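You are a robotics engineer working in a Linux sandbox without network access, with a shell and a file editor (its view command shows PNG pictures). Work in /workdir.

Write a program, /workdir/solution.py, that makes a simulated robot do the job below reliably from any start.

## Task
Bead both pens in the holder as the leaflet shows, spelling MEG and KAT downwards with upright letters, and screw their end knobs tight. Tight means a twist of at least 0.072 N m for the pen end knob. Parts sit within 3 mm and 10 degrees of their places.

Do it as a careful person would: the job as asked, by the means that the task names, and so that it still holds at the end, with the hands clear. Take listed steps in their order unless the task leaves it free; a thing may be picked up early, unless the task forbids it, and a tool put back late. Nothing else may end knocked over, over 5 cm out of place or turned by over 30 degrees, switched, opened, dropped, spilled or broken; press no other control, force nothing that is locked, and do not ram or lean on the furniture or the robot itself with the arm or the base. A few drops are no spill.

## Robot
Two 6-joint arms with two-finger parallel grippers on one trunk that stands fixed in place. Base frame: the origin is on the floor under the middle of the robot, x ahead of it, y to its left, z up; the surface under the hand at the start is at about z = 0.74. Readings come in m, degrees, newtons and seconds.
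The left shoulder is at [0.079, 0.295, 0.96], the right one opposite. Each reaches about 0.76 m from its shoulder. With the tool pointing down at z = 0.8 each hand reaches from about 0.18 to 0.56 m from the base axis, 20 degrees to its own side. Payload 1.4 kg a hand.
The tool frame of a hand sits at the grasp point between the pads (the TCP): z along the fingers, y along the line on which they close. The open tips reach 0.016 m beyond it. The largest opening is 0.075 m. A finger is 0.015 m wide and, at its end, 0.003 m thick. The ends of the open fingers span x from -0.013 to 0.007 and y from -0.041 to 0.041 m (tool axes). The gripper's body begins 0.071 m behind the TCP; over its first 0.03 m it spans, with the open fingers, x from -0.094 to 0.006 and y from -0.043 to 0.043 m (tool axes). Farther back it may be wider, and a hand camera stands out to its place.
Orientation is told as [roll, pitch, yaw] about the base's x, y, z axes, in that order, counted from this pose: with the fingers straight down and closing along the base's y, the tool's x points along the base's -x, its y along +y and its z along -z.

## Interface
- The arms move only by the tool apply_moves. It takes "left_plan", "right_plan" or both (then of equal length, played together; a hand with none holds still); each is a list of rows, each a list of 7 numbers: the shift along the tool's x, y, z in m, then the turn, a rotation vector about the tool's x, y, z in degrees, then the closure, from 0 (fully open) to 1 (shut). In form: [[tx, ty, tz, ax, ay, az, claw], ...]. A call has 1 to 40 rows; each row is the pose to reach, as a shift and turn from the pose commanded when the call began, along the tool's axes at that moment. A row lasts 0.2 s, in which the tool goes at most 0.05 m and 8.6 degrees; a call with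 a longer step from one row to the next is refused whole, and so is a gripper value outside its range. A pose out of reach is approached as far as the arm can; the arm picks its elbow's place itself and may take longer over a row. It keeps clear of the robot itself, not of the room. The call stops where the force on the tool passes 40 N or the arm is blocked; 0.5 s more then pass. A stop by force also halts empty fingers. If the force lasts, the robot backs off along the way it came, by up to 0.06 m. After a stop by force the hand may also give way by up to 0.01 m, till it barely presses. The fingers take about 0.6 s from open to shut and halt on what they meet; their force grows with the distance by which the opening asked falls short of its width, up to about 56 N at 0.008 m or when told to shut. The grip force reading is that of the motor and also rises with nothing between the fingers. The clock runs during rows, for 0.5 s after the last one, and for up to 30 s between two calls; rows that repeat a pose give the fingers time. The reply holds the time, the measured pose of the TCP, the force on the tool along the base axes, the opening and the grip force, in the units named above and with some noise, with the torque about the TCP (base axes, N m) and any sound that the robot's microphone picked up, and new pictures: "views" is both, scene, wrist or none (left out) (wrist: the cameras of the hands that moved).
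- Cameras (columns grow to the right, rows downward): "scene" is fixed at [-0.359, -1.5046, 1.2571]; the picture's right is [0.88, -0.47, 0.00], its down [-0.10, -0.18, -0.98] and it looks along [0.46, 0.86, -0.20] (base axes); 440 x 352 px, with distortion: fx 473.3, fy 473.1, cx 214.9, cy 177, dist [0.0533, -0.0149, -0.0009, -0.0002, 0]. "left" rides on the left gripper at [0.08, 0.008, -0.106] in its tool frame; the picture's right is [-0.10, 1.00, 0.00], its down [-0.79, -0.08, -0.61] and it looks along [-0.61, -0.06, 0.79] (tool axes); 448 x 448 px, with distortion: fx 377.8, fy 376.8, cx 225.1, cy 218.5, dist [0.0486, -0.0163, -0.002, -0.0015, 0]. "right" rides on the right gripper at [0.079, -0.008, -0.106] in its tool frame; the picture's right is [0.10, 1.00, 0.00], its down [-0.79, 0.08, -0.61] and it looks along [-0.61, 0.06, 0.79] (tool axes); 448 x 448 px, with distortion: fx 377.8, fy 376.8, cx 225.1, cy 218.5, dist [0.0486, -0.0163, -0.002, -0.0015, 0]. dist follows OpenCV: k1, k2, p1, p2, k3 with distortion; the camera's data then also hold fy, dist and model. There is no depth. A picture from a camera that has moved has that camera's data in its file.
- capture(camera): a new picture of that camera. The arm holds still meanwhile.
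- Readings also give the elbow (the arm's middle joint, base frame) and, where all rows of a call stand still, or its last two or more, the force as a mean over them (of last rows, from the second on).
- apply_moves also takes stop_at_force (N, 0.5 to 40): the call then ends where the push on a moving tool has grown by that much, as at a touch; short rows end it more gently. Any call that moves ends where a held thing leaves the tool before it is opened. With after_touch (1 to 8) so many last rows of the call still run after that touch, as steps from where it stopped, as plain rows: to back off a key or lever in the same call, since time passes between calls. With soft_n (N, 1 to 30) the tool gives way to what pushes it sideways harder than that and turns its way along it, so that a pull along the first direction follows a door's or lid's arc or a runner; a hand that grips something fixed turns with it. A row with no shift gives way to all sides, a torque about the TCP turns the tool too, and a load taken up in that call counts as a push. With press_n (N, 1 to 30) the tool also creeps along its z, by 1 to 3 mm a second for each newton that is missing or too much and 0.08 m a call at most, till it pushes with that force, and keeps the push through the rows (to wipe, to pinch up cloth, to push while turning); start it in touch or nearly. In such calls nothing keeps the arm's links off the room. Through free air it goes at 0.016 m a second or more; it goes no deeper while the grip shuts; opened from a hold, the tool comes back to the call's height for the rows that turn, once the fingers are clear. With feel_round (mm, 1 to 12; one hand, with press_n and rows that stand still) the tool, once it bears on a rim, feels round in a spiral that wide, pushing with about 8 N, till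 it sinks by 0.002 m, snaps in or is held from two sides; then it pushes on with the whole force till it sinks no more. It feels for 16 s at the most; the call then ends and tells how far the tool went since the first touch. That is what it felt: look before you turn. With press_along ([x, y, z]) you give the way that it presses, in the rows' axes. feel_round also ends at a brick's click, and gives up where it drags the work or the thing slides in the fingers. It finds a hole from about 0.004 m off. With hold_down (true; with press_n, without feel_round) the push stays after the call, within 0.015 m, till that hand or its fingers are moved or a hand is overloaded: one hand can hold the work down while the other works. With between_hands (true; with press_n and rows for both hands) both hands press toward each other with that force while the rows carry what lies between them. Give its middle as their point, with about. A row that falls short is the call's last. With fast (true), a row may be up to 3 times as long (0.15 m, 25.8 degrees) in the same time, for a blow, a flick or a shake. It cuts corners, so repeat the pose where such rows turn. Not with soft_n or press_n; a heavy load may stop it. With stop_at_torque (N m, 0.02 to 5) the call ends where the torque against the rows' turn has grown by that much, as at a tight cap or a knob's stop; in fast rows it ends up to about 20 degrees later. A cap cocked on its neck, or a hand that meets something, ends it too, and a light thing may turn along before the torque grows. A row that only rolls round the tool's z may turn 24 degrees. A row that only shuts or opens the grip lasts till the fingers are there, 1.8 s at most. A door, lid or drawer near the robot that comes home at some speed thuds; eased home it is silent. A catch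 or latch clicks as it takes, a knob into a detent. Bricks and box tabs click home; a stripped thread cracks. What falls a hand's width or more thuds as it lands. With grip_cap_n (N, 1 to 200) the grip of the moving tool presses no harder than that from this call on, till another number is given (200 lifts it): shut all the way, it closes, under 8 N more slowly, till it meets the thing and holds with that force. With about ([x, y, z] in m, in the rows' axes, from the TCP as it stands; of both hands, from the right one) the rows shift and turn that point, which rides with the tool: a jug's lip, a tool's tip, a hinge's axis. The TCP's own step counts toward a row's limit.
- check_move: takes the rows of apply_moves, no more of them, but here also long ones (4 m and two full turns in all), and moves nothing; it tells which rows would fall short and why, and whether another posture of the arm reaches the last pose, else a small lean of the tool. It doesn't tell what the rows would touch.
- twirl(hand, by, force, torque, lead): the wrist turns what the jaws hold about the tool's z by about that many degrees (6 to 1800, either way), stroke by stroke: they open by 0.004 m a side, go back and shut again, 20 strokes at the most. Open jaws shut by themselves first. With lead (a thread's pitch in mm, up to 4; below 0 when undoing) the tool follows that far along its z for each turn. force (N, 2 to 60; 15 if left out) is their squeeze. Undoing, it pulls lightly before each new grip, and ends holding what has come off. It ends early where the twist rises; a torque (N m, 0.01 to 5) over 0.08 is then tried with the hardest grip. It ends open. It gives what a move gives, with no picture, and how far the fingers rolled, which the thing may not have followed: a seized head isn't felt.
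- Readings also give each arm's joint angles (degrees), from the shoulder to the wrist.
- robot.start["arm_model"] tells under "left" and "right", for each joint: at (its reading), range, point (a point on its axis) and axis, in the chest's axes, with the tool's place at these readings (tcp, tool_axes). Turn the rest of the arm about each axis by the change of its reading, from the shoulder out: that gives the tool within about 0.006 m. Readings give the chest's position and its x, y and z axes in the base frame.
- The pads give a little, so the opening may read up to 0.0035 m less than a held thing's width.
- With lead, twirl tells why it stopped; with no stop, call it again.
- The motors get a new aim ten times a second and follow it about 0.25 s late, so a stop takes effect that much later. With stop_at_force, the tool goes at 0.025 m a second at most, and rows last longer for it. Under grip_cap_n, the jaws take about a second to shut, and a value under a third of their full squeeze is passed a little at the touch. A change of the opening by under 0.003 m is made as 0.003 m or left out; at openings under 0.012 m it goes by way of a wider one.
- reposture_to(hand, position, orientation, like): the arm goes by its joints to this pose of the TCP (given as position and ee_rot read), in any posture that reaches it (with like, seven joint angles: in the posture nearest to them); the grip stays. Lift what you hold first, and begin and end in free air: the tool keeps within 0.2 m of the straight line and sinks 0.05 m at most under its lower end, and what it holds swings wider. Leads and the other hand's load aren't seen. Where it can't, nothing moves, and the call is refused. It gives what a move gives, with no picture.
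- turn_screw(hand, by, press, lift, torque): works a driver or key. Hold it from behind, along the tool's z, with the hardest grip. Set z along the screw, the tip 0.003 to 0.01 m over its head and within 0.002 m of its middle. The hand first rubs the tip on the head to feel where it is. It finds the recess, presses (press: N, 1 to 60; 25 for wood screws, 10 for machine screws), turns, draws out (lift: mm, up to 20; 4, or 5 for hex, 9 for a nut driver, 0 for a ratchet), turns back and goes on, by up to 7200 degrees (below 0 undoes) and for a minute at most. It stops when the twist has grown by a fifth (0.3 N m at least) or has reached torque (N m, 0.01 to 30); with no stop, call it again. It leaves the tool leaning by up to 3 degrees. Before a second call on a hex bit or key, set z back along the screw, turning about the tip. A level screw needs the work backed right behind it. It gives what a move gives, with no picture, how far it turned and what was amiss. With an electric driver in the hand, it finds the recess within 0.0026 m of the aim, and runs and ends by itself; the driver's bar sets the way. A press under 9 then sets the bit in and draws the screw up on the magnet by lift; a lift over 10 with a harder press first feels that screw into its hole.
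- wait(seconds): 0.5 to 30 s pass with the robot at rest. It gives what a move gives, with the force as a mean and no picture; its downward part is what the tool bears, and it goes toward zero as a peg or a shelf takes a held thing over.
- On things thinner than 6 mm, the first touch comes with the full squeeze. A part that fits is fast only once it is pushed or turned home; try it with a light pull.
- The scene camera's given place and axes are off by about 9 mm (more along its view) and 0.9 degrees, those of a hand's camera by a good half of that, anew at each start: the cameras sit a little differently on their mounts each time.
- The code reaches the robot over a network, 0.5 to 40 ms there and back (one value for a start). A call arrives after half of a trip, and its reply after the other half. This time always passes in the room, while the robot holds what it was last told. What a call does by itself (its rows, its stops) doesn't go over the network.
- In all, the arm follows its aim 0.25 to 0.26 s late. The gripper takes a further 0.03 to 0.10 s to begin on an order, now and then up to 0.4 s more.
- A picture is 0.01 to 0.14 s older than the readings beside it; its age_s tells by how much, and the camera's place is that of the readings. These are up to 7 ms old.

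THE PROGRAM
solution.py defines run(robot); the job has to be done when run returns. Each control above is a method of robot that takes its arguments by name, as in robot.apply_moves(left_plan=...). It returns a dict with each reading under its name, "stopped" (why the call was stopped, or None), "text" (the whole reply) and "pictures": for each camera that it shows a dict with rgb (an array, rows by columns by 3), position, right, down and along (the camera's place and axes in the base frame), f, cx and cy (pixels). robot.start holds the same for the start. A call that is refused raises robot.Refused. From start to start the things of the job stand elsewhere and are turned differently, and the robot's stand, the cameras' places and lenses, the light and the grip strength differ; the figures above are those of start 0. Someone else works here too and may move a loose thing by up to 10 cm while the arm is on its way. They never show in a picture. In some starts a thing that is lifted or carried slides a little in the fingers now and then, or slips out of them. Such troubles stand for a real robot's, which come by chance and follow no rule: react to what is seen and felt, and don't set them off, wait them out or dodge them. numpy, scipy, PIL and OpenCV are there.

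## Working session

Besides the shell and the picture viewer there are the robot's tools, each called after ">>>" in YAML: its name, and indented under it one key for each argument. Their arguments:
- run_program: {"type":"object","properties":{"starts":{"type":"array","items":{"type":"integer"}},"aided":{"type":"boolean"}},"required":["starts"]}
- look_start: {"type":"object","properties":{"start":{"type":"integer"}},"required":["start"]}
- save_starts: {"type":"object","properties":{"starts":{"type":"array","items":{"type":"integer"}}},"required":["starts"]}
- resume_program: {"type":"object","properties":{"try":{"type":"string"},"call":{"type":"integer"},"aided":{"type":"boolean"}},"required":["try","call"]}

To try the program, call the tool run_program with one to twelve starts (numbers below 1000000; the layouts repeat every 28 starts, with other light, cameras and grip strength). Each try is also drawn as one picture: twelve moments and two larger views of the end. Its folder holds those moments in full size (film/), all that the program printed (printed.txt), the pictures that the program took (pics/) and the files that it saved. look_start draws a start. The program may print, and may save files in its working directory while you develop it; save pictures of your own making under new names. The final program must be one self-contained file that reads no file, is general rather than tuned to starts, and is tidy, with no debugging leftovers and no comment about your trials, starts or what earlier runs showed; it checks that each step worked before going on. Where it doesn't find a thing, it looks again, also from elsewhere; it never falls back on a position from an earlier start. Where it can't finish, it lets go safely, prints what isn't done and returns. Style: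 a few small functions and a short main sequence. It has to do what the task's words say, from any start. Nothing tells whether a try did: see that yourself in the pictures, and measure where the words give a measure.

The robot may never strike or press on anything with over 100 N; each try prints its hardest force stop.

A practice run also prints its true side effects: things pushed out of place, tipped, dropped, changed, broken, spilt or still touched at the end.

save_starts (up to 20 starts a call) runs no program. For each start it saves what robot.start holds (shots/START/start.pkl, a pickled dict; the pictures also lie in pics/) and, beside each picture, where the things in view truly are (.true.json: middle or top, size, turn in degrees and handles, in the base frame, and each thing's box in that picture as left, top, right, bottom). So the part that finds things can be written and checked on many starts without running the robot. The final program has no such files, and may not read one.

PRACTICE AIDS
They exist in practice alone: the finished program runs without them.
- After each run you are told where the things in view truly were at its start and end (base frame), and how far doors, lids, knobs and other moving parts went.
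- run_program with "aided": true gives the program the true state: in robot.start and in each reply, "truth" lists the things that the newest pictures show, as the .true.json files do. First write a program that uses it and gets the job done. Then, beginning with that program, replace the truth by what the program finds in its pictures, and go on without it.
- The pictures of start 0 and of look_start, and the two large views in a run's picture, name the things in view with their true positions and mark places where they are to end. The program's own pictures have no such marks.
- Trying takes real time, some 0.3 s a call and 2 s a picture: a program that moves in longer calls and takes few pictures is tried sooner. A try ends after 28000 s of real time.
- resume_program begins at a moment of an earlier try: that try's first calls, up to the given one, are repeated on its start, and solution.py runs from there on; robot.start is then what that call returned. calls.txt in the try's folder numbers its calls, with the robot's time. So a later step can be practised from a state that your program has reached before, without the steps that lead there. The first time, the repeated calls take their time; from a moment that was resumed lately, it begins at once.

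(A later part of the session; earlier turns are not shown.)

```bash
cd /workdir && cat parts/00_head.py parts/10_geom.py parts/20_kin.py parts/25_arm.py
```

```text
"""Beads the two name pens as the leaflet shows and screws their end knobs tight.

Lengths are in metres and angles in radians. A pose is a 4 x 4 matrix in the base frame.
"""
from copy import copy
from dataclasses import dataclass, field, replace
from functools import cached_property
from itertools import combinations, product

import cv2
import numpy as np
from scipy.linalg import block_diag
from scipy.optimize import least_squares
from scipy.spatial.distance import cdist
from scipy.spatial.transform import Rotation

MM, DEG = 1e-3, np.pi / 180
X, Y, Z = np.eye(3)
TABLE = 0.74
# The leaflet: the beads of each pen from the bottom up, which spell MEG and KAT from the top down.
NAMES = {"pink": ("white", "green", "yellow", "red", "white"), "teal": ("black", "blue", "purple", "orange", "black")}
ATTEMPTS = 4


class Trouble(Exception):
    """A step that could not be done."""


# ---------------------------------------------------------------- geometry

def turn(axis, angle):
    return Rotation.from_rotvec(np.asarray(angle)[..., None] * axis).as_matrix()


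def pose(place=(0, 0, 0), axes=np.eye(3)):
    result = np.zeros(np.broadcast_shapes(np.shape(place)[:-1], np.shape(axes)[:-2]) + (4, 4))
    result[..., :3, :3], result[..., :3, 3], result[..., 3, 3] = axes, place, 1
    return result


def carry(frame, points):
    """Points given in a frame (or in each of many frames), in the frame's parent."""
    return points @ np.swapaxes(frame[..., :3, :3], -1, -2) + frame[..., None, :3, 3]


def inverse(frame):
    return np.linalg.inv(frame)


def rotation_vector(axes):
    return Rotation.from_matrix(axes).as_rotvec()


def shifted(frame, changes):
    """A pose shifted along the base's axes and turned about its own origin."""
    return pose(frame[:3, 3] + changes[..., :3], Rotation.from_rotvec(changes[..., 3:]).as_matrix() @ frame[:3, :3])


def difference(start, end):
    """The change that takes one pose to another."""
    return np.r_[end[:3, 3] - start[:3, 3], rotation_vector(end[:3, :3] @ start[:3, :3].T)]


def between(start, end, count):
    return shifted(start, np.linspace(0, 1, count + 1)[1:, None] * difference(start, end))


def raised(frame, height):
    return pose(height * Z) @ frame


def yaw_of(frame):
    return np.arctan2(frame[1, 0], frame[0, 0])


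def unit(vectors):
    return vectors / np.linalg.norm(vectors, axis=-1, keepdims=True)


def across(way):
    """Two directions square to a way and to each other."""
    return np.linalg.svd(way[None])[2][1:]


def all_ways(*choices):
    return [values.ravel() for values in np.meshgrid(*choices)]


def wrap(angle, period=2 * np.pi):
    return (angle + period / 2) % period - period / 2


DOWN = np.diag([-1.0, 1.0, -1.0])


def aim(heading, tilt, roll=0.0):
    """Tool axes with the fingers tilted from straight down towards a heading."""
    return turn(Z, heading) @ turn(Y, -np.asarray(tilt)) @ turn(Z, roll) @ DOWN


@dataclass
class Box:
    pose: np.ndarray
    half: np.ndarray

    def distance(self, points):
        beyond = np.abs((points - self.pose[:3, 3]) @ self.pose[:3, :3]) - self.half
        return np.linalg.norm(np.maximum(beyond, 0), axis=-1) + np.minimum(beyond.max(-1), 0)

    @property
    def top(self):
        return self.pose[2, 3] + self.half[2]

    def spans(self, points):
        """Whether some points lie over or under the box."""
        return self.distance(points * [1, 1, 0] + self.pose[2, 3] * Z) < MM

    def hides(self, points, eye):
        start, rays = (eye - self.pose[:3, 3]) @ self.pose[:3, :3], (points - eye) @ self.pose[:3, :3] + 1e-12
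        inner = np.sign(rays) * (self.half - 2 * MM)
        enters, leaves = ((-inner - start) / rays).max(-1), ((inner - start) / rays).min(-1)
        return (enters < np.minimum(leaves, 1)) & (leaves > 0)


def box_round(frame, parts):
    low, high = np.vstack(parts).min(0), np.vstack(parts).max(0)
    return Box(frame @ pose((low + high) / 2), (high - low) / 2)


# ---------------------------------------------------------------- the arms

SHOULDER, UPPER_ARM, FOREARM, WRIST = 0.02 * X, 0.264 * Z, 0.245 * X + 0.06 * Z, -0.074 * Z
HAND = np.array([-0.044, 0, -0.1663])
JOINT_AXES = (Z, Y, Y, Y, X, Z)
JOINT_RANGE = np.array([[-140, -86, -62, -176.5, -85, -115], [140, 116, 83, -3.5, 85, 115]]) * DEG


def links(base, joints):
    """The frames of the six joints and of the tool, for one posture or many."""
    offsets = (base, SHOULDER, UPPER_ARM, FOREARM, WRIST, 0 * Z)
    frames = [np.eye(4)]
    for offset, axis, angle in zip(offsets, JOINT_AXES, np.moveaxis(joints, -1, 0)):
        frames.append(frames[-1] @ pose(offset, turn(axis, angle)))
    return frames[1:] + [frames[-1] @ pose(HAND, DOWN)]


def posture(base, tool):
    """The joint angles, elbow up, for one tool pose or many; NaN where it is too far."""
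    axes = tool[..., :3, :3] @ DOWN
    wrist = tool[..., :3, 3] - axes @ HAND - base
    swing = np.arctan2(wrist[..., 1], wrist[..., 0])
    pitch, side, roll = Rotation.from_matrix(turn(Z, -swing) @ axes).as_euler("YXZ").T
    out = np.hypot(wrist[..., 0], wrist[..., 1]) - SHOULDER[0] - WRIST[2] * np.sin(pitch)
    up = wrist[..., 2] - WRIST[2] * np.cos(pitch)
    upper, fore = UPPER_ARM[2], np.linalg.norm(FOREARM)
    cosine = (out ** 2 + up ** 2 - upper ** 2 - fore ** 2) / (2 * upper * fore)
    bend = np.arccos(np.where(np.abs(cosine) <= 1, cosine, np.nan))
    shoulder = np.arctan2(out, up) - np.arctan2(fore * np.sin(bend), upper + fore * np.cos(bend))
    elbow = bend - np.arctan2(FOREARM[0], FOREARM[2])
    return np.stack([swing, shoulder, elbow, pitch - shoulder - elbow, side, roll], -1)


OPENING = 75 * MM
ROW_SHIFT, ROW_TURN, ROW_BEND = 36 * MM, 7 * DEG, 6 * DEG


class Arm:
    """One arm: its last readings, its calibration and its moves, all in true poses."""

    def __init__(self, robot, name):
        self.robot, self.name, self.reading = robot, name, robot.start
        self.side = 1 if name == "left" else -1
        self.base = np.array(robot.start["chest position"]) + [0.06, 0.3 * self.side, 0]
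        self.offsets, self.sag, self.stand = np.zeros(6), np.zeros(6), np.eye(4)
        camera = robot.start["pictures"][name]
        axes = Rotation.from_matrix(np.c_[camera["right"], camera["down"], camera["along"]]).as_matrix()
        self.mount = inverse(self.told) @ pose(camera["position"], axes)
        self.claw, self.held, self.balance, self.screens = 0.0, None, np.ones(3), []

    def read(self, what):
        return self.reading[f"{self.name}_{what}"]

    @property
    def motors(self):
        angles = np.delete(self.read("joint angles"), 2) - [0, 0, 90, 90, 90, 0]
        return angles * [-self.side, 1, 1, 1, self.side, self.side] * DEG

    @property
    def told(self):
        """The tool's pose as the motors tell it."""
        axes = Rotation.from_euler("xyz", self.read("ee_rot"), degrees=True).as_matrix()
        return pose(self.read("position"), axes @ DOWN)

    @property
    def tool(self):
        return self.correction(self.motors) @ self.told

    def bend(self, joints):
        """How far the joints truly lie from their readings: offsets, and sag under the hand's weight."""
        frames = links(self.base, joints)
        levers = [np.cross(frame[..., :3, :3] @ axis, frames[-1][..., :3, 3] - frame[..., :3, 3])[..., 2]
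                  for frame, axis in zip(frames, JOINT_AXES)]
        return self.offsets - self.sag * np.stack(levers, -1)

    def correction(self, motors, play=0.0):
        true = self.stand @ links(self.base, motors + self.bend(motors) + play)[-1]
        return true @ inverse(links(self.base, motors)[-1])

    def motors_for(self, tools):
        joints = np.nan_to_num(posture(self.base, inverse(self.stand) @ tools), nan=np.pi)
        return joints - self.bend(joints)

    def reaches(self, tools):
        motors = self.motors_for(tools)
        return ((motors > JOINT_RANGE[0]) & (motors < JOINT_RANGE[1])).all(-1)

    def play(self, steps, claws=None, **options):
        """Plays rows, given as poses seen from the tool; returns why they were stopped, or None."""
        claws = [self.claw] * len(steps) if claws is None else claws
        rows = np.c_[steps[:, :3, 3], rotation_vector(steps[:, :3, :3]) / DEG, claws]
        self.reading = self.robot.apply_moves(**{f"{self.name}_plan": rows.tolist()}, **options)
        self.claw = float(claws[-1])
        return self.reading["stopped"]

    def follow(self, motors, pace=1.0, **options):
        """Goes through postures that lie close together, at a share of the greatest pace and slower at the end."""
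        motors = np.r_[self.motors[None], motors]
        tools = links(self.base, motors)[-1]
        steps = inverse(tools[:-1]) @ tools[1:]
        efforts = [np.linalg.norm(steps[:, :3, 3], axis=1) / ROW_SHIFT, np.abs(np.diff(motors[:, :3], axis=0)).max(1) / ROW_BEND,
                   np.linalg.norm(rotation_vector(steps[:, :3, :3]), axis=1) / ROW_TURN]
        total = np.r_[0, np.cumsum(np.max(efforts, 0))] / pace
        rows_left = np.arange(int(total[-1]) + 3)[::-1]
        stops = total[-1] - rows_left ** 2 / (rows_left + 2 * pace)
        picks = np.searchsorted(total, stops[stops >= 0] - 1e-9)
        for part in np.array_split(picks, len(picks) // 40 + 1):
            stopped = self.play(inverse(self.told) @ tools[part], **options)
            if stopped:
                return stopped

    def glide(self, tool, **options):
        """Goes to a pose by the joints."""
        return self.follow(np.linspace(self.motors, self.motors_for(tool), 200), **options)

    def line(self, tool, pace=0.25, **options):
        """Goes straight to a pose."""
        return self.follow(self.motors_for(between(self.tool, tool, 200)), pace, **options)

    def settle(self, tool, within=0.6 * MM, tries=8):
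        """Goes straight to a pose, and nudges the tool while the soft joints leave it off; its height counts half."""
        self.line(tool)
        for _ in range(tries):
            change = difference(self.tool, tool)
            if np.linalg.norm(change[:3] * [1, 1, 0.5]) < within:
                break
            self.line(shifted(self.tool, 0.6 * change))

    def open_to(self, width, rows=1, **options):
        return self.play(np.tile(np.eye(4), (rows, 1, 1)), [1 - width / OPENING] * rows, **options)

    def look(self):
        self.play(np.eye(4)[None], views="wrist")
        return Shot(self, self.reading["pictures"][self.name])
```

```bash
cd /workdir && cat parts/30_shot.py parts/32_shapes.py parts/35_fit.py parts/40_calibrate.py
```

```text
# ---------------------------------------------------------------- pictures

GRAIN = 4


def sample(picture, pixels):
    """A picture's values between its pixels."""
    count = np.size(pixels) // 2
    rows = np.resize(np.float32(pixels), (count // 1000 + 1, min(count, 1000), 2))
    values = cv2.remap(picture, rows, None, cv2.INTER_LINEAR).reshape(-1, *picture.shape[2:])
    return values[:count].reshape(np.shape(pixels)[:-1] + picture.shape[2:])


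class Shot:
    """A picture of a hand camera, with the arm's state when it was taken."""

    def __init__(self, arm, picture):
        self.arm, self.motors, self.told, self.width = arm, arm.motors, arm.told, arm.read("grip_width")
        self.rgb = np.asarray(picture["rgb"], np.uint8)
        self.lens = np.array([[picture["f"], 0, picture["cx"]], [0, picture["fy"], picture["cy"]], [0, 0, 1]])
        self.distortion, self.screens = np.asarray(picture["dist"], float), arm.screens
        self.place()

    def place(self, play=0.0):
        self.tool = self.arm.correction(self.motors, play) @ self.told

    @property
    def camera(self):
        return self.tool @ self.arm.mount

    @property
    def eye(self):
        return self.camera[:3, 3]

    def from_hand(self):
        """The same shot with the tool's frame in place of the base frame."""
        view = copy(self)
        view.tool, view.screens = np.eye(4), []
        return view

    def pixels(self, points):
        seen = (points - self.eye) @ self.camera[:3, :3]
        x, y = np.moveaxis(np.clip(seen[..., :2] / np.maximum(seen[..., 2:], MM), -1.2, 1.2), -1, 0)
        k1, k2, p1, p2, _ = self.distortion
        r2 = x * x + y * y
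        radial = 1 + k1 * r2 + k2 * r2 * r2
        bent = [x * radial + 2 * p1 * x * y + p2 * (r2 + 2 * x * x), y * radial + 2 * p2 * x * y + p1 * (r2 + 2 * y * y)]
        return np.stack(bent, -1) * np.diag(self.lens)[:2] + self.lens[:2, 2]

    def sights(self, pixels):
        """The directions of pixels in the camera's frame."""
        flat = cv2.undistortPoints(np.reshape(pixels, (-1, 1, 2)).astype(float), self.lens, self.distortion)[:, 0]
        return unit(np.c_[flat, np.ones(len(flat))])

    @cached_property
    def lab(self):
        return cv2.cvtColor(np.float32(self.rgb * self.arm.balance / 255), cv2.COLOR_RGB2Lab)

    @cached_property
    def spottiness(self):
        """How well each pixel is ringed by edges that face it from about a bead's radius."""
        reach = np.moveaxis(np.mgrid[-16:17, -16:17], 0, -1)[..., ::-1]
        sides = []
        for x, y, _ in ring(1, corners=12):
            facing = np.sqrt(np.maximum(self.slopes @ np.float32([x * x - y * y, 2 * x * y, y * y - x * x]), 0))
            ray = np.exp(-((reach @ [x, y] - 8.5) / 4.5) ** 4 - (reach @ [-y, x] / 2) ** 2)
            sides.append(np.log1p(cv2.filter2D(facing, -1, ray / ray.sum()).clip(0)))
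        return np.sort(sides, 0)[:6].mean(0)

    @cached_property
    def slopes(self):
        smooth = cv2.GaussianBlur(self.lab, (0, 0), 0.7)
        dx, dy = cv2.Scharr(smooth, -1, 1, 0) / 32, cv2.Scharr(smooth, -1, 0, 1) / 32
        return np.dstack([(dx * dx).sum(2), 2 * (dx * dy).sum(2), (dy * dy).sum(2)])

    def edges(self, pixels, normals):
        """The energy of the edges across the normals at some pixels; that of the grain is under 1."""
        x, y = normals.T
        energy = (sample(self.slopes, pixels) * np.c_[x * x, x * y, y * y]).sum(-1)
        return np.maximum(energy, 0) / 4

    def agreement(self, pixels, normals):
        """From -1 to 1, how clearly there are edges across the normals at some pixels, whatever their contrast."""
        x, y = normals.T
        slopes = sample(self.slopes, pixels)
        return (slopes * np.c_[x * x - y * y, 2 * x * y, y * y - x * x]).sum(-1) / (slopes[..., 0] + slopes[..., 2] + GRAIN)

    @cached_property
    def clear(self):
        """Where the picture is free of the gripper."""
        mask = self.without(both_fingers(FINGER, self.width) + PALM, self.tool)
        return cv2.erode(mask, np.ones((9, 9), np.uint8), borderValue=0)

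    def without(self, parts, frame):
        mask = np.ones(self.rgb.shape[:2], np.uint8)
        for part in parts:
            hull = cv2.convexHull(self.pixels(carry(frame, part)).astype(np.float32))
            cv2.fillConvexPoly(mask, np.round(hull).astype(np.int32), 0)
        return mask

    def sees(self, points):
        seen = sample(self.clear, self.pixels(points)) > 0
        for box in self.screens:
            seen &= ~box.hides(points, self.eye)
        return seen

    def on_level(self, pixels, height):
        rays = self.sights(pixels) @ self.camera[:3, :3].T
        return self.eye + rays * (height - self.eye[2]) / np.minimum(rays[:, 2:], -1e-3)


# ---------------------------------------------------------------- shapes, as lists of convex parts

def ring(radius, height=0.0, corners=24):
    angles = np.arange(corners) * 2 * np.pi / corners
    return np.c_[radius * np.cos(angles), radius * np.sin(angles), np.full(corners, height)]


def lathed(*profile, corners=24):
    return np.vstack([ring(radius, height, corners) for radius, height in profile])


def block(length, width, low, high):
    return np.array(list(product((-length / 2, length / 2), (-width / 2, width / 2), (low, high))))


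def in_mm(*parts):
    return [part * MM for part in parts]


HOLES = [ring(2.65, 7), ring(2.65, -7)]
CUBE = in_mm(block(14, 14, -7, 7), block(14, 14, 7, 7), block(14, 14, -7, -7), *HOLES)
ROUND = in_mm(lathed(*[(np.sqrt(8.5 ** 2 - z ** 2), z) for z in np.linspace(-7, 7, 9)]), *HOLES)
KNOB = in_mm(lathed((7, -7.7), (7, 2), (6.4, 4.6), (5.2, 6.4), (3, 7.5), (0, 7.8)), ring(7, -7.7))
# A pen has its origin at its foot; the blocks have theirs in the middle of their tops.
PEN_LENGTH, COLLAR, BEAD, PEN_FOOT = 155 * MM, 78 * MM, 14 * MM, TABLE + 6 * MM
PEN = in_mm(lathed((0.5, 0), (6.35, 12), (6.35, 76), corners=6), ring(6.25, 78), lathed((2, 78), (2, 148)), lathed((2.1, 148), (2.1, 153.7), (1, 155)))
SOCKETS, RACK_HOLES = np.array([40 * Y, -40 * Y]) * MM, np.array([35 * Y, -35 * Y]) * MM
DOT = np.array([-28, 0, -20]) * MM
HOLDER = in_mm(block(50, 150, -46, 0), block(50, 150, 0, 0), *[ring(6.9, corners=6) + socket / MM for socket in SOCKETS])
RACK = in_mm(block(60, 130, -40, 0), block(60, 130, 0, 0))
BOARD = in_mm(block(152, 152, -6, 0), block(152, 152, 0, 0))

FINGER_EDGES = in_mm(np.array([[6.4, 2.5, 13.9], [6.35, 7.4, -13.4]]), np.array([[6.35, 7.4, -13.4], [6.2, 22.6, -49.6]]),
                     np.array([[6.4, -0.3, 13.9], [-3.2, 0, 14.4], [-15.7, 0, 1.8], [-32.4, 1.2, -16.4], [6.4, 1, -16.6]]))
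FINGER = in_mm(np.array([[6.4, 2.5, 13.9], [6.4, -0.3, 13.9], [-3.2, 0, 14.4], [-3.2, 2.5, 14.4], [6.4, 7.4, -13.4],
                         [6.4, 0.8, -13.4], [-29.5, 1, -13.4], [-29.5, 6, -13.4]]),
               np.array([[6.4, 7.4, -13.4], [6.4, 0.8, -13.4], [-29.5, 1, -13.4], [-29.5, 6, -13.4], [6.2, 25, -55],
                         [6.2, 25, -75], [6.2, 3.5, -75], [-72, 3.5, -60], [-72, 20, -60]]))
PALM = in_mm(np.array(list(product((-60, 8), (-48, 48), (-100, -67)))))


def both_fingers(parts, width):
    return [(part + width / 2 * Y) * [1, side, 1] for part in parts for side in (1, -1)]


# ---------------------------------------------------------------- fitting shapes to edges

WOBBLE = 2


def outline(shot, parts, frame, most=90):
    """Points along the outlines of a shape's parts, in its own frame, and the normals there in the picture."""
    points, normals = [], []
    for part in parts:
        pixels = shot.pixels(carry(frame, part))
        corners = cv2.convexHull(pixels.astype(np.float32), returnPoints=False)[:, 0]
        corners = np.r_[corners, corners[0]]
        sides = np.diff(pixels[corners], axis=0)
        way = np.r_[0, np.cumsum(np.linalg.norm(sides, axis=1))]
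        stops = np.linspace(0, way[-1], int(np.clip(way[-1] / 1.5, 8, most)), endpoint=False)
        points.append(np.stack([np.interp(stops, way, column) for column in part[corners].T], -1))
        normals.append(unit(sides[np.searchsorted(way, stops, "right") - 1] @ [[0, -1], [1, 0]]))
    points, normals = np.vstack(points), np.vstack(normals)
    seen = shot.sees(carry(frame, points))
    return points[seen], normals[seen]


def fit(shots, parts, guess, doubt, reach=2.0, wobble=WOBBLE, most=90):
    """The pose near a guess that lays a shape's outlines on the edges in the shots, and how clearly they show there.

    doubt is the spread of the guess, as six numbers or as independent rows of shift and turn. Edges are
    sought within reach pixels at first, and each shot as a whole may lie off by wobble pixels.
    """
    doubt = np.diag(doubt) if np.ndim(doubt) == 1 else np.asarray(doubt)
    size, probes = len(doubt), np.linspace(-2.5, 2.5, 21)[:, None]
    state, nudges = np.zeros(size + 2 * len(shots)), np.r_[np.zeros((1, size)), 0.01 * np.eye(size)]
    for blur in np.r_[np.geomspace(reach, 0.6, int(4 + 4 * np.log(reach / 0.6))), 0.6, 0.6]:
        frames = shifted(guess, (state[:size] + nudges) @ doubt)
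        pull, stiffness, agreements = -state, np.eye(len(state)), [np.zeros(5)]
        for k, shot in enumerate(shots):
            points, normals = outline(shot, parts(shot) if callable(parts) else parts, frames[0], most)
            if not len(points):
                continue
            own = slice(size + 2 * k, size + 2 * k + 2)
            pixels = shot.pixels(carry(frames, points)) + wobble * state[own]
            rates = np.zeros((len(points), len(state)))
            rates[:, :size], rates[:, own] = ((pixels[1:] - pixels[0]) * normals).sum(-1).T / 0.01, wobble * normals
            energy = shot.edges(pixels[0] + blur * probes[..., None] * normals, normals)
            belief = (1 + energy) * np.exp(-probes ** 2 / 2)
            belief /= belief.sum(0)
            middle = (belief * probes).sum(0)
            sharpness = np.clip(1 - (belief * (probes - middle) ** 2).sum(0), 0.3, 1)
            pull = pull + rates.T @ middle / blur
            stiffness = stiffness + (rates.T * sharpness) @ rates / blur ** 2
            agreements.append(shot.agreement(pixels[0], normals))
        state = state + np.linalg.solve(stiffness, pull)
    return shifted(guess, state[:size] @ doubt), np.concatenate(agreements).mean()


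def spot(shots, parts, guess, doubt, wobble):
    """The guess, shifted by up to three times each row of doubt, to where its outlines agree best with the shots."""
    steps = np.stack(all_ways(*[np.linspace(-3, 3, 2 * int(np.linalg.norm(row) / 0.15 / MM) + 3) for row in doubt]), -1)
    places, scores = guess[:3, 3] + steps @ doubt, -0.015 * (steps ** 2).sum(1)
    for shot in shots:
        points, normals = outline(shot, parts(shot) if callable(parts) else parts, guess, 60)
        if len(points):
            moves = shot.pixels(places) - shot.pixels(guess[:3, 3])
            low, high = moves.min(0) - 1, moves.max(0) + 2
            shifts = np.stack(np.meshgrid(*map(np.arange, low, high)), -1)
            sums = shot.agreement(shot.pixels(carry(guess, points)) + shifts[:, :, None], normals).mean(-1)
            sums = cv2.dilate(np.float32(sums), cv2.getStructuringElement(cv2.MORPH_ELLIPSE, (2 * wobble + 1,) * 2))
            scores = scores + sample(sums, moves - low) / len(shots)
    return pose(places[np.argmax(scores)], guess[:3, :3])


def upright(across, up=0.0, yaw=0.0, lean=0.0):
    """The doubt about a standing thing's pose."""
    return np.array([across, across, up, lean, lean, yaw])


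# ---------------------------------------------------------------- calibration

# An arm's errors: joint offsets, sag, shift and turn of its stand, shift and turn of its camera about the fingers.
ARM_USUAL = np.r_[[0] * 6, [0, 0.019, 0.002, 0.014, 0.015, 0], [0, 0, -3 * MM], [0, -0.8 * DEG, 0], [0] * 6]
ARM_DOUBT = np.r_[np.array([0.4, 1, 1, 3, 2, 2.5]) * DEG, [0.005] * 6, np.array([15, 4, 5]) * MM,
                  np.array([0.2, 0.4, 0.01]) * DEG, np.array([0.4, 0.4, 0.8]) * MM, [0.2 * DEG] * 3]
PLAY = 0.07 * DEG
PIXEL = 1 / 380


def softened(errors):
    """Errors, counted in their spreads, with the large ones tamed."""
    return np.sign(errors) * np.sqrt(2 * np.log1p(errors ** 2 / 2))


def best_matches(looks, others):
    """For each feature, the one among the others that clearly looks most like it, or -1."""
    nearest = cv2.BFMatcher().knnMatch(looks, others, k=2)
    return np.array([a.trainIdx if a.distance < 0.8 * b.distance else -1 for a, b in nearest])


def shared_sights(shots):
    """Features seen in two shots: the shots' numbers, the two sights, and whether the pair agrees on it."""
    sift = cv2.SIFT_create(contrastThreshold=0.02, edgeThreshold=6, enable_precise_upscale=True)
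    features = []
    for shot in shots:
        grey = cv2.cvtColor(shot.rgb, cv2.COLOR_RGB2GRAY)
        points, looks = sift.compute(grey, [p for p in sift.detect(grey, shot.clear) if 1.9 < p.size < 9])
        if len(points) > 20:
            features.append((shots.index(shot), shot.sights(cv2.KeyPoint_convert(points)), np.sqrt(looks)))
    found = []
    for (i, sights_i, looks_i), (j, sights_j, looks_j) in combinations(features, 2):
        there, back = best_matches(looks_i, looks_j), best_matches(looks_j, looks_i)
        mutual = (there >= 0) & (back[there] == np.arange(len(there)))
        a, b = np.hsplit(np.unique(np.c_[sights_i[mutual], sights_j[there[mutual]]], axis=0), 2)
        plausible = np.abs(ray_gaps(shots[i].camera, a, shots[j].camera, b)) < 0.1
        a, b = a[plausible], b[plausible]
        agreed = np.zeros(len(a), bool)
        if len(a) >= 15:
            _, inliers = cv2.findEssentialMat(a[:, :2] / a[:, 2:], b[:, :2] / b[:, 2:], np.eye(3), threshold=0.8 * PIXEL)
            if inliers is not None and inliers.sum() >= 12:
                agreed = inliers[:, 0] > 0
        found.append((np.full(len(a), i), a, np.full(len(a), j), b, agreed))
    if sum(pair[-1].any() for pair in found) < len(shots) / 2:
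        raise Trouble("the pictures have too little in common to calibrate the arms")
    return [np.concatenate(column) for column in zip(*found)]


def ray_gaps(cameras_a, sights_a, cameras_b, sights_b):
    """The angles by which pairs of rays miss each other."""
    a = (cameras_a[..., :3, :3] @ sights_a[..., None])[..., 0]
    b = (cameras_b[..., :3, :3] @ sights_b[..., None])[..., 0]
    line = unit(cameras_b[..., :3, 3] - cameras_a[..., :3, 3])
    across_a, across_b = np.cross(line, a), np.cross(line, b)
    return (across_a * b).sum(-1) / np.sqrt((across_a ** 2 + across_b ** 2).sum(-1))


def find_mount(shots):
    """How a hand's camera truly sits, from the outline of the fingers, both nearly shut and open, in its shots."""
    views = []
    for group in ([s for s in shots if s.width < 30 * MM], [s for s in shots if s.width > 30 * MM]):
        view = group[0].from_hand()
        view.slopes, view.clear = np.median([shot.slopes for shot in group], axis=0), np.ones_like(view.clear)
        view.width = np.mean([shot.width for shot in group])
        views.append(view)
    seen, _ = fit(views, lambda view: both_fingers(FINGER_EDGES[:2], view.width), np.eye(4),
                  [4 * MM] * 3 + [0.3 * DEG] * 3, reach=16, wobble=0)
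    seen, clarity = fit(views, lambda view: both_fingers(FINGER_EDGES, view.width), seen,
                         [1 * MM] * 3 + [0.1 * DEG] * 3, reach=2, wobble=0)
    note('finger strength', round(clarity, 2))
    return inverse(seen) @ view.camera


def calibrate(arms, shots):
    """Finds the errors of the arms and their cameras with which all shots show one and the same room."""
    for arm in arms:
        own = [shot for shot in shots if shot.arm is arm]
        colours = np.vstack([shot.rgb[::4, ::4][shot.clear[::4, ::4] > 0] for shot in own]) + 1.0
        arm.balance = 1 / np.median(colours / colours.mean(1, keepdims=True), axis=0)
        arm.mount = find_mount(own)
    mounts = [arm.mount for arm in arms]
    i, a, j, b, used = shared_sights(shots)
    motors, told = np.array([shot.motors for shot in shots]), np.array([shot.told for shot in shots])
    owners = [np.array([shot.arm is arm for shot in shots]) for arm in arms]
    split = len(arms) * len(ARM_DOUBT)

    def gaps(errors):
        plays, cameras = errors[split:].reshape(-1, 6) * PLAY, told.copy()
        for arm, own, mount, values in zip(arms, owners, mounts, errors[:split].reshape(len(arms), -1)):
            arm.offsets, arm.sag, stand, slip = (ARM_USUAL + values * ARM_DOUBT).reshape(4, 6)
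            arm.stand = shifted(pose(arm.base), stand) @ pose(-arm.base)
            arm.mount = shifted(np.eye(4), slip) @ mount
            cameras[own] = arm.correction(motors[own], plays[own]) @ told[own] @ arm.mount
        return ray_gaps(cameras[i], a, cameras[j], b) / PIXEL

    errors = np.zeros(split + len(shots) * 6)
    for spread in (4.0, 1.0, 0.3):
        errors = least_squares(lambda e: np.r_[softened(gaps(e)[used] / spread), e], errors, max_nfev=6).x
        used = np.abs(gaps(errors)) < 3 * spread
    for shot, play in zip(shots, errors[split:].reshape(-1, 6) * PLAY):
        shot.place(play)
    note('calibration', used.sum(), len(used), np.median(np.abs(gaps(errors)[used])).round(3), 'play', errors[split:].std().round(2))
    for arm in arms: note(arm.name, arm.offsets / DEG, arm.sag, arm.mount[:3, 3] / MM)
```

```bash
cd /workdir && cat parts/50_find.py parts/55_bench.py parts/58_survey.py
```

```text
# ---------------------------------------------------------------- finding things

CELL = 2 * MM
GRID = np.moveaxis(np.mgrid[0.12:0.86:CELL, -0.52:0.64:CELL, 0:1], 0, -1)[:, :, 0]
HUES = {"red": 0, "orange": 24, "yellow": 48, "green": 134, "teal": 184, "blue": 222, "purple": 268, "pink": 332}


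def overhead(shots, layer, points):
    """The median of a layer of the pictures at some points; 0 where fewer than two shots see them."""
    values = np.sort([np.where(shot.sees(points), sample(layer(shot), shot.pixels(points)), np.nan) for shot in shots], 0)
    count = np.isfinite(values).sum(0, keepdims=True)
    return np.where(count > 1, np.take_along_axis(values, np.maximum(count - 1, 0) // 2, 0), 0)[0].astype(np.float32)


def peaks(scores, apart, least):
    """The cells that score highest in their surroundings, best first."""
    smooth = cv2.GaussianBlur(scores, (0, 0), 0.7)
    cells = np.argwhere((smooth == cv2.dilate(smooth, np.ones((int(2 * apart / CELL) + 1,) * 2))) & (smooth > least))
    return sorted(map(tuple, cells), key=lambda cell: -smooth[cell])


def watching(shots, place, most=8):
    """The nearest shots that see a place."""
    around = place + ring(4 * MM, corners=4)
    return sorted((shot for shot in shots if shot.sees(around).all()), key=lambda shot: np.linalg.norm(shot.eye - place))[:most]


def colours_at(shots, place):
    """Samples of a small thing's colours, how full each is, and how light the thing is beside the rest of the picture."""
    disc = np.vstack([ring(radius * MM, corners=12) for radius in (2, 3.5, 5)])
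    seen = [sample(shot.rgb, shot.pixels(place + disc @ shot.camera[:3, :3].T)) for shot in shots]
    colours = np.vstack([own * shot.arm.balance for own, shot in zip(seen, shots)])
    light = np.median([own.mean(1) / np.median(shot.rgb[shot.clear > 0]) for own, shot in zip(seen, shots)])
    return colours, np.ptp(colours, axis=1) / (colours.max(1) + 20), light


def hue_gaps(shots, place, names):
    """By how many degrees the hue of a small thing lies off each of some named ones."""
    colours, fullness, _ = colours_at(shots, place)
    telling = colours[np.argsort(fullness * np.where(colours.max(1) > 240, 0.5, 1))[-len(colours) // 3:]]
    hues = cv2.cvtColor(np.float32(telling[None]), cv2.COLOR_RGB2HSV)[0, :, 0]
    return {name: np.median(np.abs(wrap(hues - HUES[name], 360))) for name in names}


def hue_at(shots, place, names):
    gaps = hue_gaps(shots, place, names)
    return min(gaps, key=gaps.get)


def woodness(shot):
    _, red, yellow = np.moveaxis(shot.lab, -1, 0)
    return np.float32((yellow > 12) & (red > -0.3 * yellow) & (red < yellow))


def lightness(shot):
    return shot.lab[..., 0] - np.median(shot.lab[..., 0][shot.clear > 0])


def find_block(shots, shape, layer, where=True):
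    """The pose of a block that stands out from the table in a layer of the pictures; its x points away from the robot."""
    size = np.ptp(shape[0], axis=0)
    points = GRID + (TABLE + size[2]) * Z
    seen = np.minimum(overhead(shots, layer, points), overhead(shots, layer, GRID + (TABLE + 5 * MM) * Z))
    yaws, scores = np.arange(-90, 90, 5) * DEG, []
    for yaw in yaws:
        beyond = Box(pose(axes=turn(Z, yaw)), size / 2).distance(GRID[:71, :71] * 2 - GRID[35, 35] * 2)
        inside, outside = beyond < 0, (beyond > 2 * CELL) & (beyond < 6 * CELL)
        kernel = cv2.resize(inside / inside.sum() - outside / outside.sum(), (141, 141))
        scores.append(cv2.filter2D(seen, -1, kernel))
    found = [(None, 0.0)]
    for cell in peaks(np.max(scores, 0) * where, 40 * MM, 0)[:3]:
        guess, own = pose(points[cell], turn(Z, yaws[np.argmax(scores, 0)[cell]])), watching(shots, points[cell], 12)
        guess, _ = fit(own, shape, guess, upright(4 * MM, 5 * MM, 3 * DEG), reach=8, wobble=0.6)
        found.append(fit(own, shape, guess, upright(MM, MM, DEG, DEG), wobble=1))
    frame, clarity = max(found, key=lambda result: result[1])
    note('block', np.ptp(shape[0], axis=0), None if frame is None else frame[:3, 3], [round(f[1], 2) for f in found])
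    if clarity < 0.58:
        raise Trouble("the holder, the rack or the peg board was not found")
    return frame


def levelling(points, heights):
    """The shift and tip that bring some points to their known heights."""
    middle = points.mean(0)
    terms = np.c_[np.ones(len(points)), (points - middle)[:, :2]]
    plane = least_squares(lambda plane: softened((terms @ plane + points[:, 2] - heights) / MM), np.zeros(3), x_scale=MM).x
    return shifted(pose(middle), np.array([0, 0, plane[0], plane[2], -plane[1], 0])) @ pose(-middle)


def shape_of(name):
    return CUBE if name in LETTERS else KNOB if name == "knob" else ROUND


@dataclass(eq=False)
class Piece:
    """A bead or a knob; the z of its pose runs along its hole, towards its proper top."""
    name: str
    pose: np.ndarray
    clarity: float = 0.0
    sure: bool = False

    @property
    def shape(self):
        return shape_of(self.name)

    @property
    def place(self):
        return self.pose[:3, 3]

    @property
    def middle(self):
        """The point by which it is taken."""
        return self.place

    @property
    def flats(self):
        """The directions, in its own frame, in which the pads can lie flat on it."""
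        return np.r_[np.eye(3), -np.eye(3)] if self.shape is CUBE else ring(1, corners=72)

    @property
    def best_lean(self):
        """The tilt of the tool that suits it best."""
        return (47 if self.shape is PEN else 42 if self.shape is KNOB else 33) * DEG

    @property
    def mouth(self):
        return self.point(self.shape[0][:, 2].min())

    @property
    def stands(self):
        return (abs(self.pose[2, 2]) if self.shape is ROUND else self.pose[2, 2]) > 0.9

    def point(self, height):
        return self.place + height * self.pose[:3, 2]

    def carried(self, frame):
        return replace(self, pose=frame @ self.pose)

    def parts(self, shot):
        """The body, and the ends that are turned towards the camera."""
        towards = unit(shot.eye - self.place) @ self.pose[:3, 2]
        return self.shape[:1] + [end for end in self.shape[1:] if np.sign(end[0, 2]) * towards > 0.15]

    def fitted(self, shots, doubt, **options):
        frame, clarity = fit(shots, self.parts, self.pose, doubt, **options)
        return replace(self, pose=frame, clarity=clarity)

    def spotted(self, shots, shifts, turns=(0, 0, 0), **options):
        """The piece where the shots show it, given its doubt as rows of shifts and as turns about the three axes."""
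        wobble = WOBBLE * (len(shots) > 1)
        rough = replace(self, pose=spot(shots, self.parts, self.pose, shifts, wobble))
        return rough.fitted(shots, block_diag(shifts / 2, np.diag(turns)), wobble=wobble, **options)

    def sighted(self, shot, doubt, turns=(0, 0, 0)):
        """The piece where one shot shows it; its distance from the camera is left as it was."""
        return self.spotted([shot], doubt * across(self.middle - shot.eye), turns)


@dataclass(eq=False)
class Pen(Piece):
    """A pen, with the names of the beads on it."""
    beads: list = field(default_factory=list)
    shape, flats = PEN, ring(1, corners=12)[1::2]

    @property
    def middle(self):
        return self.point(58 * MM)

    @property
    def tip(self):
        return self.point(PEN_LENGTH)

    @property
    def seat(self):
        """The height over the foot at which the next bead comes to rest."""
        return COLLAR + BEAD * len(self.beads)

    def seated(self, name, level):
        """A bead at some level on the pen, or a knob at the top before it is screwed home."""
        return Piece(name, self.pose @ pose((COLLAR + (level + 0.5) * BEAD + 3 * MM * (name == "knob")) * Z))

    def parts(self, shot):
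        stack = [shape_of(name)[0] + (COLLAR + (k + 0.5) * BEAD) * Z for k, name in enumerate(self.beads)]
        return PEN[:2] + stack + [np.maximum(part, [-1, -1, self.seat]) for part in PEN[2:]]


def stroke(*corners):
    return np.reshape(corners, (-1, 2))


# The letter on each colour of cube, as strokes in mm, and whether it is darker (-1) or lighter (1) than the cube.
LETTERS = {"red": (1, [stroke(-3.3, -4, -3.3, 3, -2.7, 3, 0, -3.9, 2.7, 3, 3.3, 3, 3.3, -4)]),
           "yellow": (-1, [stroke(3.2, 3.6, -2.9, 3.6, -2.9, -4.4, 3.4, -4.4), stroke(-2.9, -0.4, 2.7, -0.4)]),
           "green": (1, [stroke(3.2, 2.1, 1.7, 3.2, -0.8, 3.3, -2.8, 2.2, -3.5, -0.3, -2.9, -2.7, -0.9, -4, 1.5, -4, 3.5, -2.9, 3.5, -0.8, 1.1, -0.8)]),
           "orange": (-1, [stroke(-3.1, 3.4, -3.1, -4.3), stroke(2.7, 3.4, -2.6, -1.1), stroke(-0.8, 0.1, 3.3, -4.3)]),
           "purple": (1, [stroke(-3.6, -4.4, -0.2, 3.4, 0.2, 3.4, 3.6, -4.4), stroke(-2.4, -2.1, 2.4, -2.1)]),
           "blue": (1, [stroke(-3.7, 3.7, 3.7, 3.7), stroke(0, 3.7, 0, -4.7)]),
           "pink": (1, [stroke(-3, -4.3, -3, 3.4, 1.8, 3.4, 3, 1.4, 1.8, -0.7, -3, -0.7), stroke(0.8, -0.7, 3.2, -4.3)])}
FACE = np.dstack([np.full((23, 23), 7), *np.meshgrid(*[np.linspace(-5.5, 5.5, 23)] * 2)]) * MM
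WAYS_UP = Rotation.from_rotvec(np.array([0 * X, X, -X, Y, -Y, 2 * X]) * np.pi / 2).as_matrix()


def pattern(values):
    return unit(np.ravel(values - np.mean(values)) + 1e-9)


def faces_of(name):
    """A cube's six faces, as their axes and the patterns that they should show."""
    ink, strokes = LETTERS[name]
    lines = [np.int32(16 * (2 * line + 11)) for line in strokes]
    letter = cv2.polylines(np.zeros(FACE.shape[:2], np.float32), lines, False, ink, 2, shift=4)
    hole = -np.float32(np.linalg.norm(FACE[..., 1:], axis=-1) < 2.7 * MM)
    letter, hole = (pattern(cv2.GaussianBlur(face, (0, 0), 1)) for face in (letter, hole))
    return [(turn(Z, k * np.pi / 2), letter) for k in range(4)] + [(turn(Y, side * np.pi / 2), hole) for side in (1, -1)]


def read_cube(shots, cube):
    """The cube, named by its colour and its letter, with its pose turned so that the letters stand along z."""
    places, gaps = [cube.sighted(shot, MM).place for shot in shots], hue_gaps(shots, cube.place, LETTERS)

    def likeness(reading):
        total = -0.15 * gaps[reading.name]
        for (axes, expected), (shot, place) in product(faces_of(reading.name), zip(shots, places)):
            face = pose(place, reading.pose[:3, :3] @ axes)
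            points, width = carry(face, FACE), unit(shot.eye - place) @ face[:3, 0] / np.linalg.norm(shot.eye - place)
            if width > 0.8 and shot.sees(points).all():
                total += width ** 2 * pattern(sample(shot.lab, shot.pixels(points))[..., 0]) @ expected
        return total

    readings = [replace(cube, name=name, pose=frame) for name in sorted(gaps, key=gaps.get)[:2] for frame in cube.pose @ pose(axes=WAYS_UP)]
    note('  read', [(r.name, round(gaps[r.name]), r.pose[2, 2].round(), round(likeness(r))) for r in sorted(readings, key=likeness)[::-1][:3]]) if len(shots) < 4 else 0
    return max(readings, key=likeness)


def clearest(shots, place, doubt, *choices):
    """Of some kinds of piece, each with ways in which it may be turned, the one that shows most clearly near a place."""
    pieces = [Piece(name, pose(place, axes)).spotted(shots[:5], np.diag([doubt, doubt, 1.2 * MM]), 15 * DEG * Z, most=30)
              for name, ways in choices for axes in ways]
    best = max(pieces, key=lambda piece: piece.clarity + 0.05 * piece.stands)
    return best.fitted(shots, upright(MM, 0.7 * MM, 4 * DEG), reach=1.5)


def identify(shots, place):
    """The piece that lies about at a place."""
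    standing, lying = [np.eye(3)], list(turn(Z, np.arange(8) * np.pi / 4) @ turn(Y, np.pi / 2))
    cubes = ("red", turn(Z, np.array([0, 30, 60]) * DEG))
    place = clearest(shots, place, 6 * MM, cubes, ("white", standing), ("knob", standing)).place
    _, fullness, light = colours_at(shots, place)
    if np.percentile(fullness, 70) > 0.2:
        choices = [("teal", standing)] * (hue_at(shots, place, HUES) == "teal") or [cubes]
    elif light < 0.62:
        choices = [cubes, ("black", standing + lying[:4])]
    else:
        choices = [cubes, ("white", standing + lying[:4]), ("knob", standing + lying)]
    piece = clearest(shots, place, 1.5 * MM, *choices)
    return read_cube(shots, piece) if piece.shape is CUBE else piece


# ---------------------------------------------------------------- what is known of the bench

PEGS = 2 * MM
BEAM = Box(pose((0.045, 0, 0.823)), np.array([0.12, 0.44, 0.033]))
SIDE_WALL = 0.46


class Bench:
    """The arms, and where the things are."""

    def __init__(self, robot):
        self.arms = self.left, self.right = Arm(robot, "left"), Arm(robot, "right")
        self.holder = self.rack = self.board = None
        self.sockets, self.pens, self.pieces, self.clutter, self.looks = {}, {}, [], [], 0

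    def other(self, arm):
        return self.right if arm is self.left else self.left

    @property
    def heading(self):
        return yaw_of(self.holder)

    @property
    def tabs(self):
        return box_round(self.holder, in_mm(block(24, 194, -46, -39)))

    @property
    def blocks(self):
        """The boxes on which a small thing may stand."""
        return [box_round(self.holder, HOLDER), box_round(self.rack, RACK), box_round(raised(self.board, PEGS), BOARD)]

    def floor(self, points):
        """The height of what things stand on at some points."""
        return np.max([np.where(box.spans(points), box.top, TABLE) for box in self.blocks], 0)

    def remember(self, piece):
        if piece.shape is PEN:
            self.pens[piece.name] = piece
        else:
            self.pieces.append(piece)

    def forget(self, piece):
        self.pens = {name: pen for name, pen in self.pens.items() if pen is not piece}
        self.pieces = [other for other in self.pieces if other is not piece]

    def boxes(self, but=None):
        """The large things, without one that is being handled and the block that a small one stands on."""
        wall = Box(pose(axes=self.holder[:3, :3]) @ pose((SIDE_WALL + 1) * Y), np.array([2, 1, 2]))
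        blocks = [box for box in self.blocks if but is None or but.shape is PEN or not box.spans(but.place)]
        pens = [box_round(pen.pose, in_mm(block(17, 17, 0, 165))) for pen in self.pens.values() if pen is not but]
        return [BEAM, wall, self.tabs] + blocks + pens

    def balls(self, but=None):
        """The small things, as rows of x, y, z and radius."""
        pieces = [np.r_[piece.place, 9.5 * MM] for piece in self.pieces if piece is not but]
        return np.reshape(pieces + [np.r_[place, 18 * MM] for place in self.clutter], (-1, 4))

    def find_blocks(self, shots):
        away = np.linalg.norm((GRID - self.holder[:3, 3])[..., :2], axis=-1)
        self.rack = find_block(shots, RACK, woodness, (away > 0.08) & (away < 0.36))
        self.board = find_block(shots, BOARD, lightness, (away > 0.1) & (away < 0.33))
        for arm in self.arms:
            arm.screens[:] = self.blocks[:2]

    def level(self, shots):
        """Sets the calibration level by the tops of the blocks."""
        blocks = ((self.holder, HOLDER), (self.rack, RACK), (self.board, BOARD))
        corners = np.vstack([carry(frame, shape[1]) for frame, shape in blocks])
        heights = np.repeat([TABLE + np.ptp(shape[0][:, 2]) for _, shape in blocks], 8)
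        change = levelling(corners, heights)
        for arm in self.arms:
            arm.stand = change @ arm.stand
        for shot in shots:
            shot.tool = change @ shot.tool
        self.holder, self.rack, self.board = [pose((change @ frame)[:3, 3], turn(Z, yaw_of(frame))) for frame, _ in blocks]

    def read_dots(self, shots):
        """Notes which socket belongs to which colour."""
        for socket in SOCKETS:
            dot = carry(self.holder, (socket + DOT)[None])[0]
            facing = sorted(watching(shots, dot, 30), key=lambda shot: unit(shot.eye - dot) @ self.holder[:3, 0])
            self.sockets[hue_at(facing[:3], dot, NAMES)] = carry(self.holder, socket[None])[0]

    def find_pens(self, shots):
        """Notes the pens that stand in the rack."""
        for hole in carry(self.rack, RACK_HOLES):
            guess = pose(hole - 34 * MM * Z, self.rack[:3, :3] @ turn(Z, 30 * DEG))
            own = watching(shots, hole + 25 * MM * Z)
            if len(own) > 1:
                pen = Pen(hue_at(own, hole + 20 * MM * Z, NAMES), guess).fitted(own, upright(1.5 * MM, MM, 0, 2 * DEG), reach=4, wobble=1)
                note('pen', pen.name, pen.place, pen.pose[:3, 2], round(pen.clarity, 2))
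                if pen.name in self.sockets and pen.clarity > 0.35:
                    self.pens[pen.name] = pen

    def find_pieces(self, shots):
        """Notes all that looks like a bead or a knob, and where the table is cluttered with other things."""
        points = GRID + (self.floor(GRID) + 7 * MM)[..., None] * Z
        spots = overhead(shots, lambda shot: shot.spottiness, points)
        busy = cv2.medianBlur(np.uint8(100 * spots), 25) / 100 - np.median(spots[spots > 0])
        fittings = np.r_[carry(self.holder, SOCKETS), carry(self.rack, RACK_HOLES)]
        self.pieces, self.clutter = [], []
        for cell in peaks(spots, 12 * MM, 0.6):
            own = watching(shots, points[cell])
            if busy[cell] > 0.1:
                self.clutter.append(points[cell])
            elif len(own) > 1 and self.tabs.distance(points[cell]) > 5 * MM and cdist([points[cell]], fittings).min() > BEAD:
                piece = identify(own, points[cell])
                if all(np.linalg.norm(piece.place - other.place) > 10 * MM for other in self.pieces):
                    self.pieces.append(piece)
        for p in self.pieces: note('piece', p.name, p.place, 'up', p.pose[2, 2].round(1), round(p.clarity, 2))


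# ---------------------------------------------------------------- the first look round

# For the left arm: x, y and z of the tool, its heading, tilt and roll in degrees, and the closure.
SURVEY = np.array([(0.24, 0.22, 0.99, 0, 0, 0, 0.9), (0.22, 0.26, 1.0, 35, 0, 0, 0.25), (0.38, 0.26, 0.965, 15, 0, 0, 0.25),
                   (0.5, 0.25, 0.96, 10, 15, 0, 0.25), (0.44, 0.27, 0.96, -10, 25, 25, 0.9), (0.45, 0.28, 0.96, -55, 10, 0, 0.25),
                   (0.52, 0.2, 0.955, -25, 12, 0, 0.25), (0.56, 0.1, 0.96, -15, 32, 0, 0.9), (0.48, 0.06, 0.96, 0, 20, -25, 0.25),
                   (0.36, -0.02, 0.96, 30, 12, 0, 0.25), (0.41, 0.12, 0.955, -10, 0, 0, 0.25), (0.33, 0.15, 0.98, -20, 42, 0, 0.9),
                   (0.3, 0.1, 0.97, 40, 8, 0, 0.9), (0.25, 0.05, 0.99, 0, 0, 0, 0.25), (0.27, 0.24, 0.98, -45, 5, 0, 0.25)])


def resting(arm):
    return pose((0.21, 0.31 * arm.side, 1.07), aim(0, 25 * DEG))


def sweep(arm, swing):
    """Shots of the table from well above the things, with the pattern swung about the arm's shoulder."""
    shots, swung = [], pose(arm.base, turn(Z, swing)) @ pose(-arm.base)
    for x, y, z, heading, tilt, roll, arm.claw in SURVEY:
        arm.glide(swung @ pose((x, y * arm.side, z), aim(heading * arm.side * DEG, tilt * DEG, roll * arm.side * DEG)))
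        shots.append(arm.look())
    arm.glide(resting(arm))
    return shots


def survey(bench, inwards):
    return [shot for arm in bench.arms for shot in sweep(arm, -arm.side * inwards)]


def survey_aside(bench, inwards):
    """More shots where the work stands off to one side."""
    arm = bench.left if bench.heading > 0 else bench.right
    return sweep(arm, bench.heading - arm.side * inwards) if abs(bench.heading) > 20 * DEG else []


def take_stock(bench, inwards):
    """Calibrates the arms and finds everything."""
    for arm in bench.arms:
        arm.glide(resting(arm))
    shots = survey(bench, inwards)
    calibrate(bench.arms, shots)
    bench.holder = find_block(shots, HOLDER, woodness)
    more = survey_aside(bench, inwards)
    if more:
        shots += more
        calibrate(bench.arms, shots)
        bench.holder = find_block(shots, HOLDER, woodness)
    bench.find_blocks(shots)
    bench.level(shots)
    bench.read_dots(shots)
    bench.find_pens(shots)
    bench.find_pieces(shots)
    checkpoint((bench, shots), 'survey')
    if set(bench.sockets) != set(NAMES):
        raise Trouble("the dots on the holder were not read")


def look_again(bench):
    """Finds the loose things anew, from other places than before."""
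    bench.looks += 1
    inwards = bench.looks % 3 * 7 * DEG
    park(bench)
    shots = survey(bench, inwards) + survey_aside(bench, inwards)
    bench.find_blocks(shots)
    bench.find_pens(shots)
    bench.find_pieces(shots)
    checkpoint((bench, shots), 'again')
```

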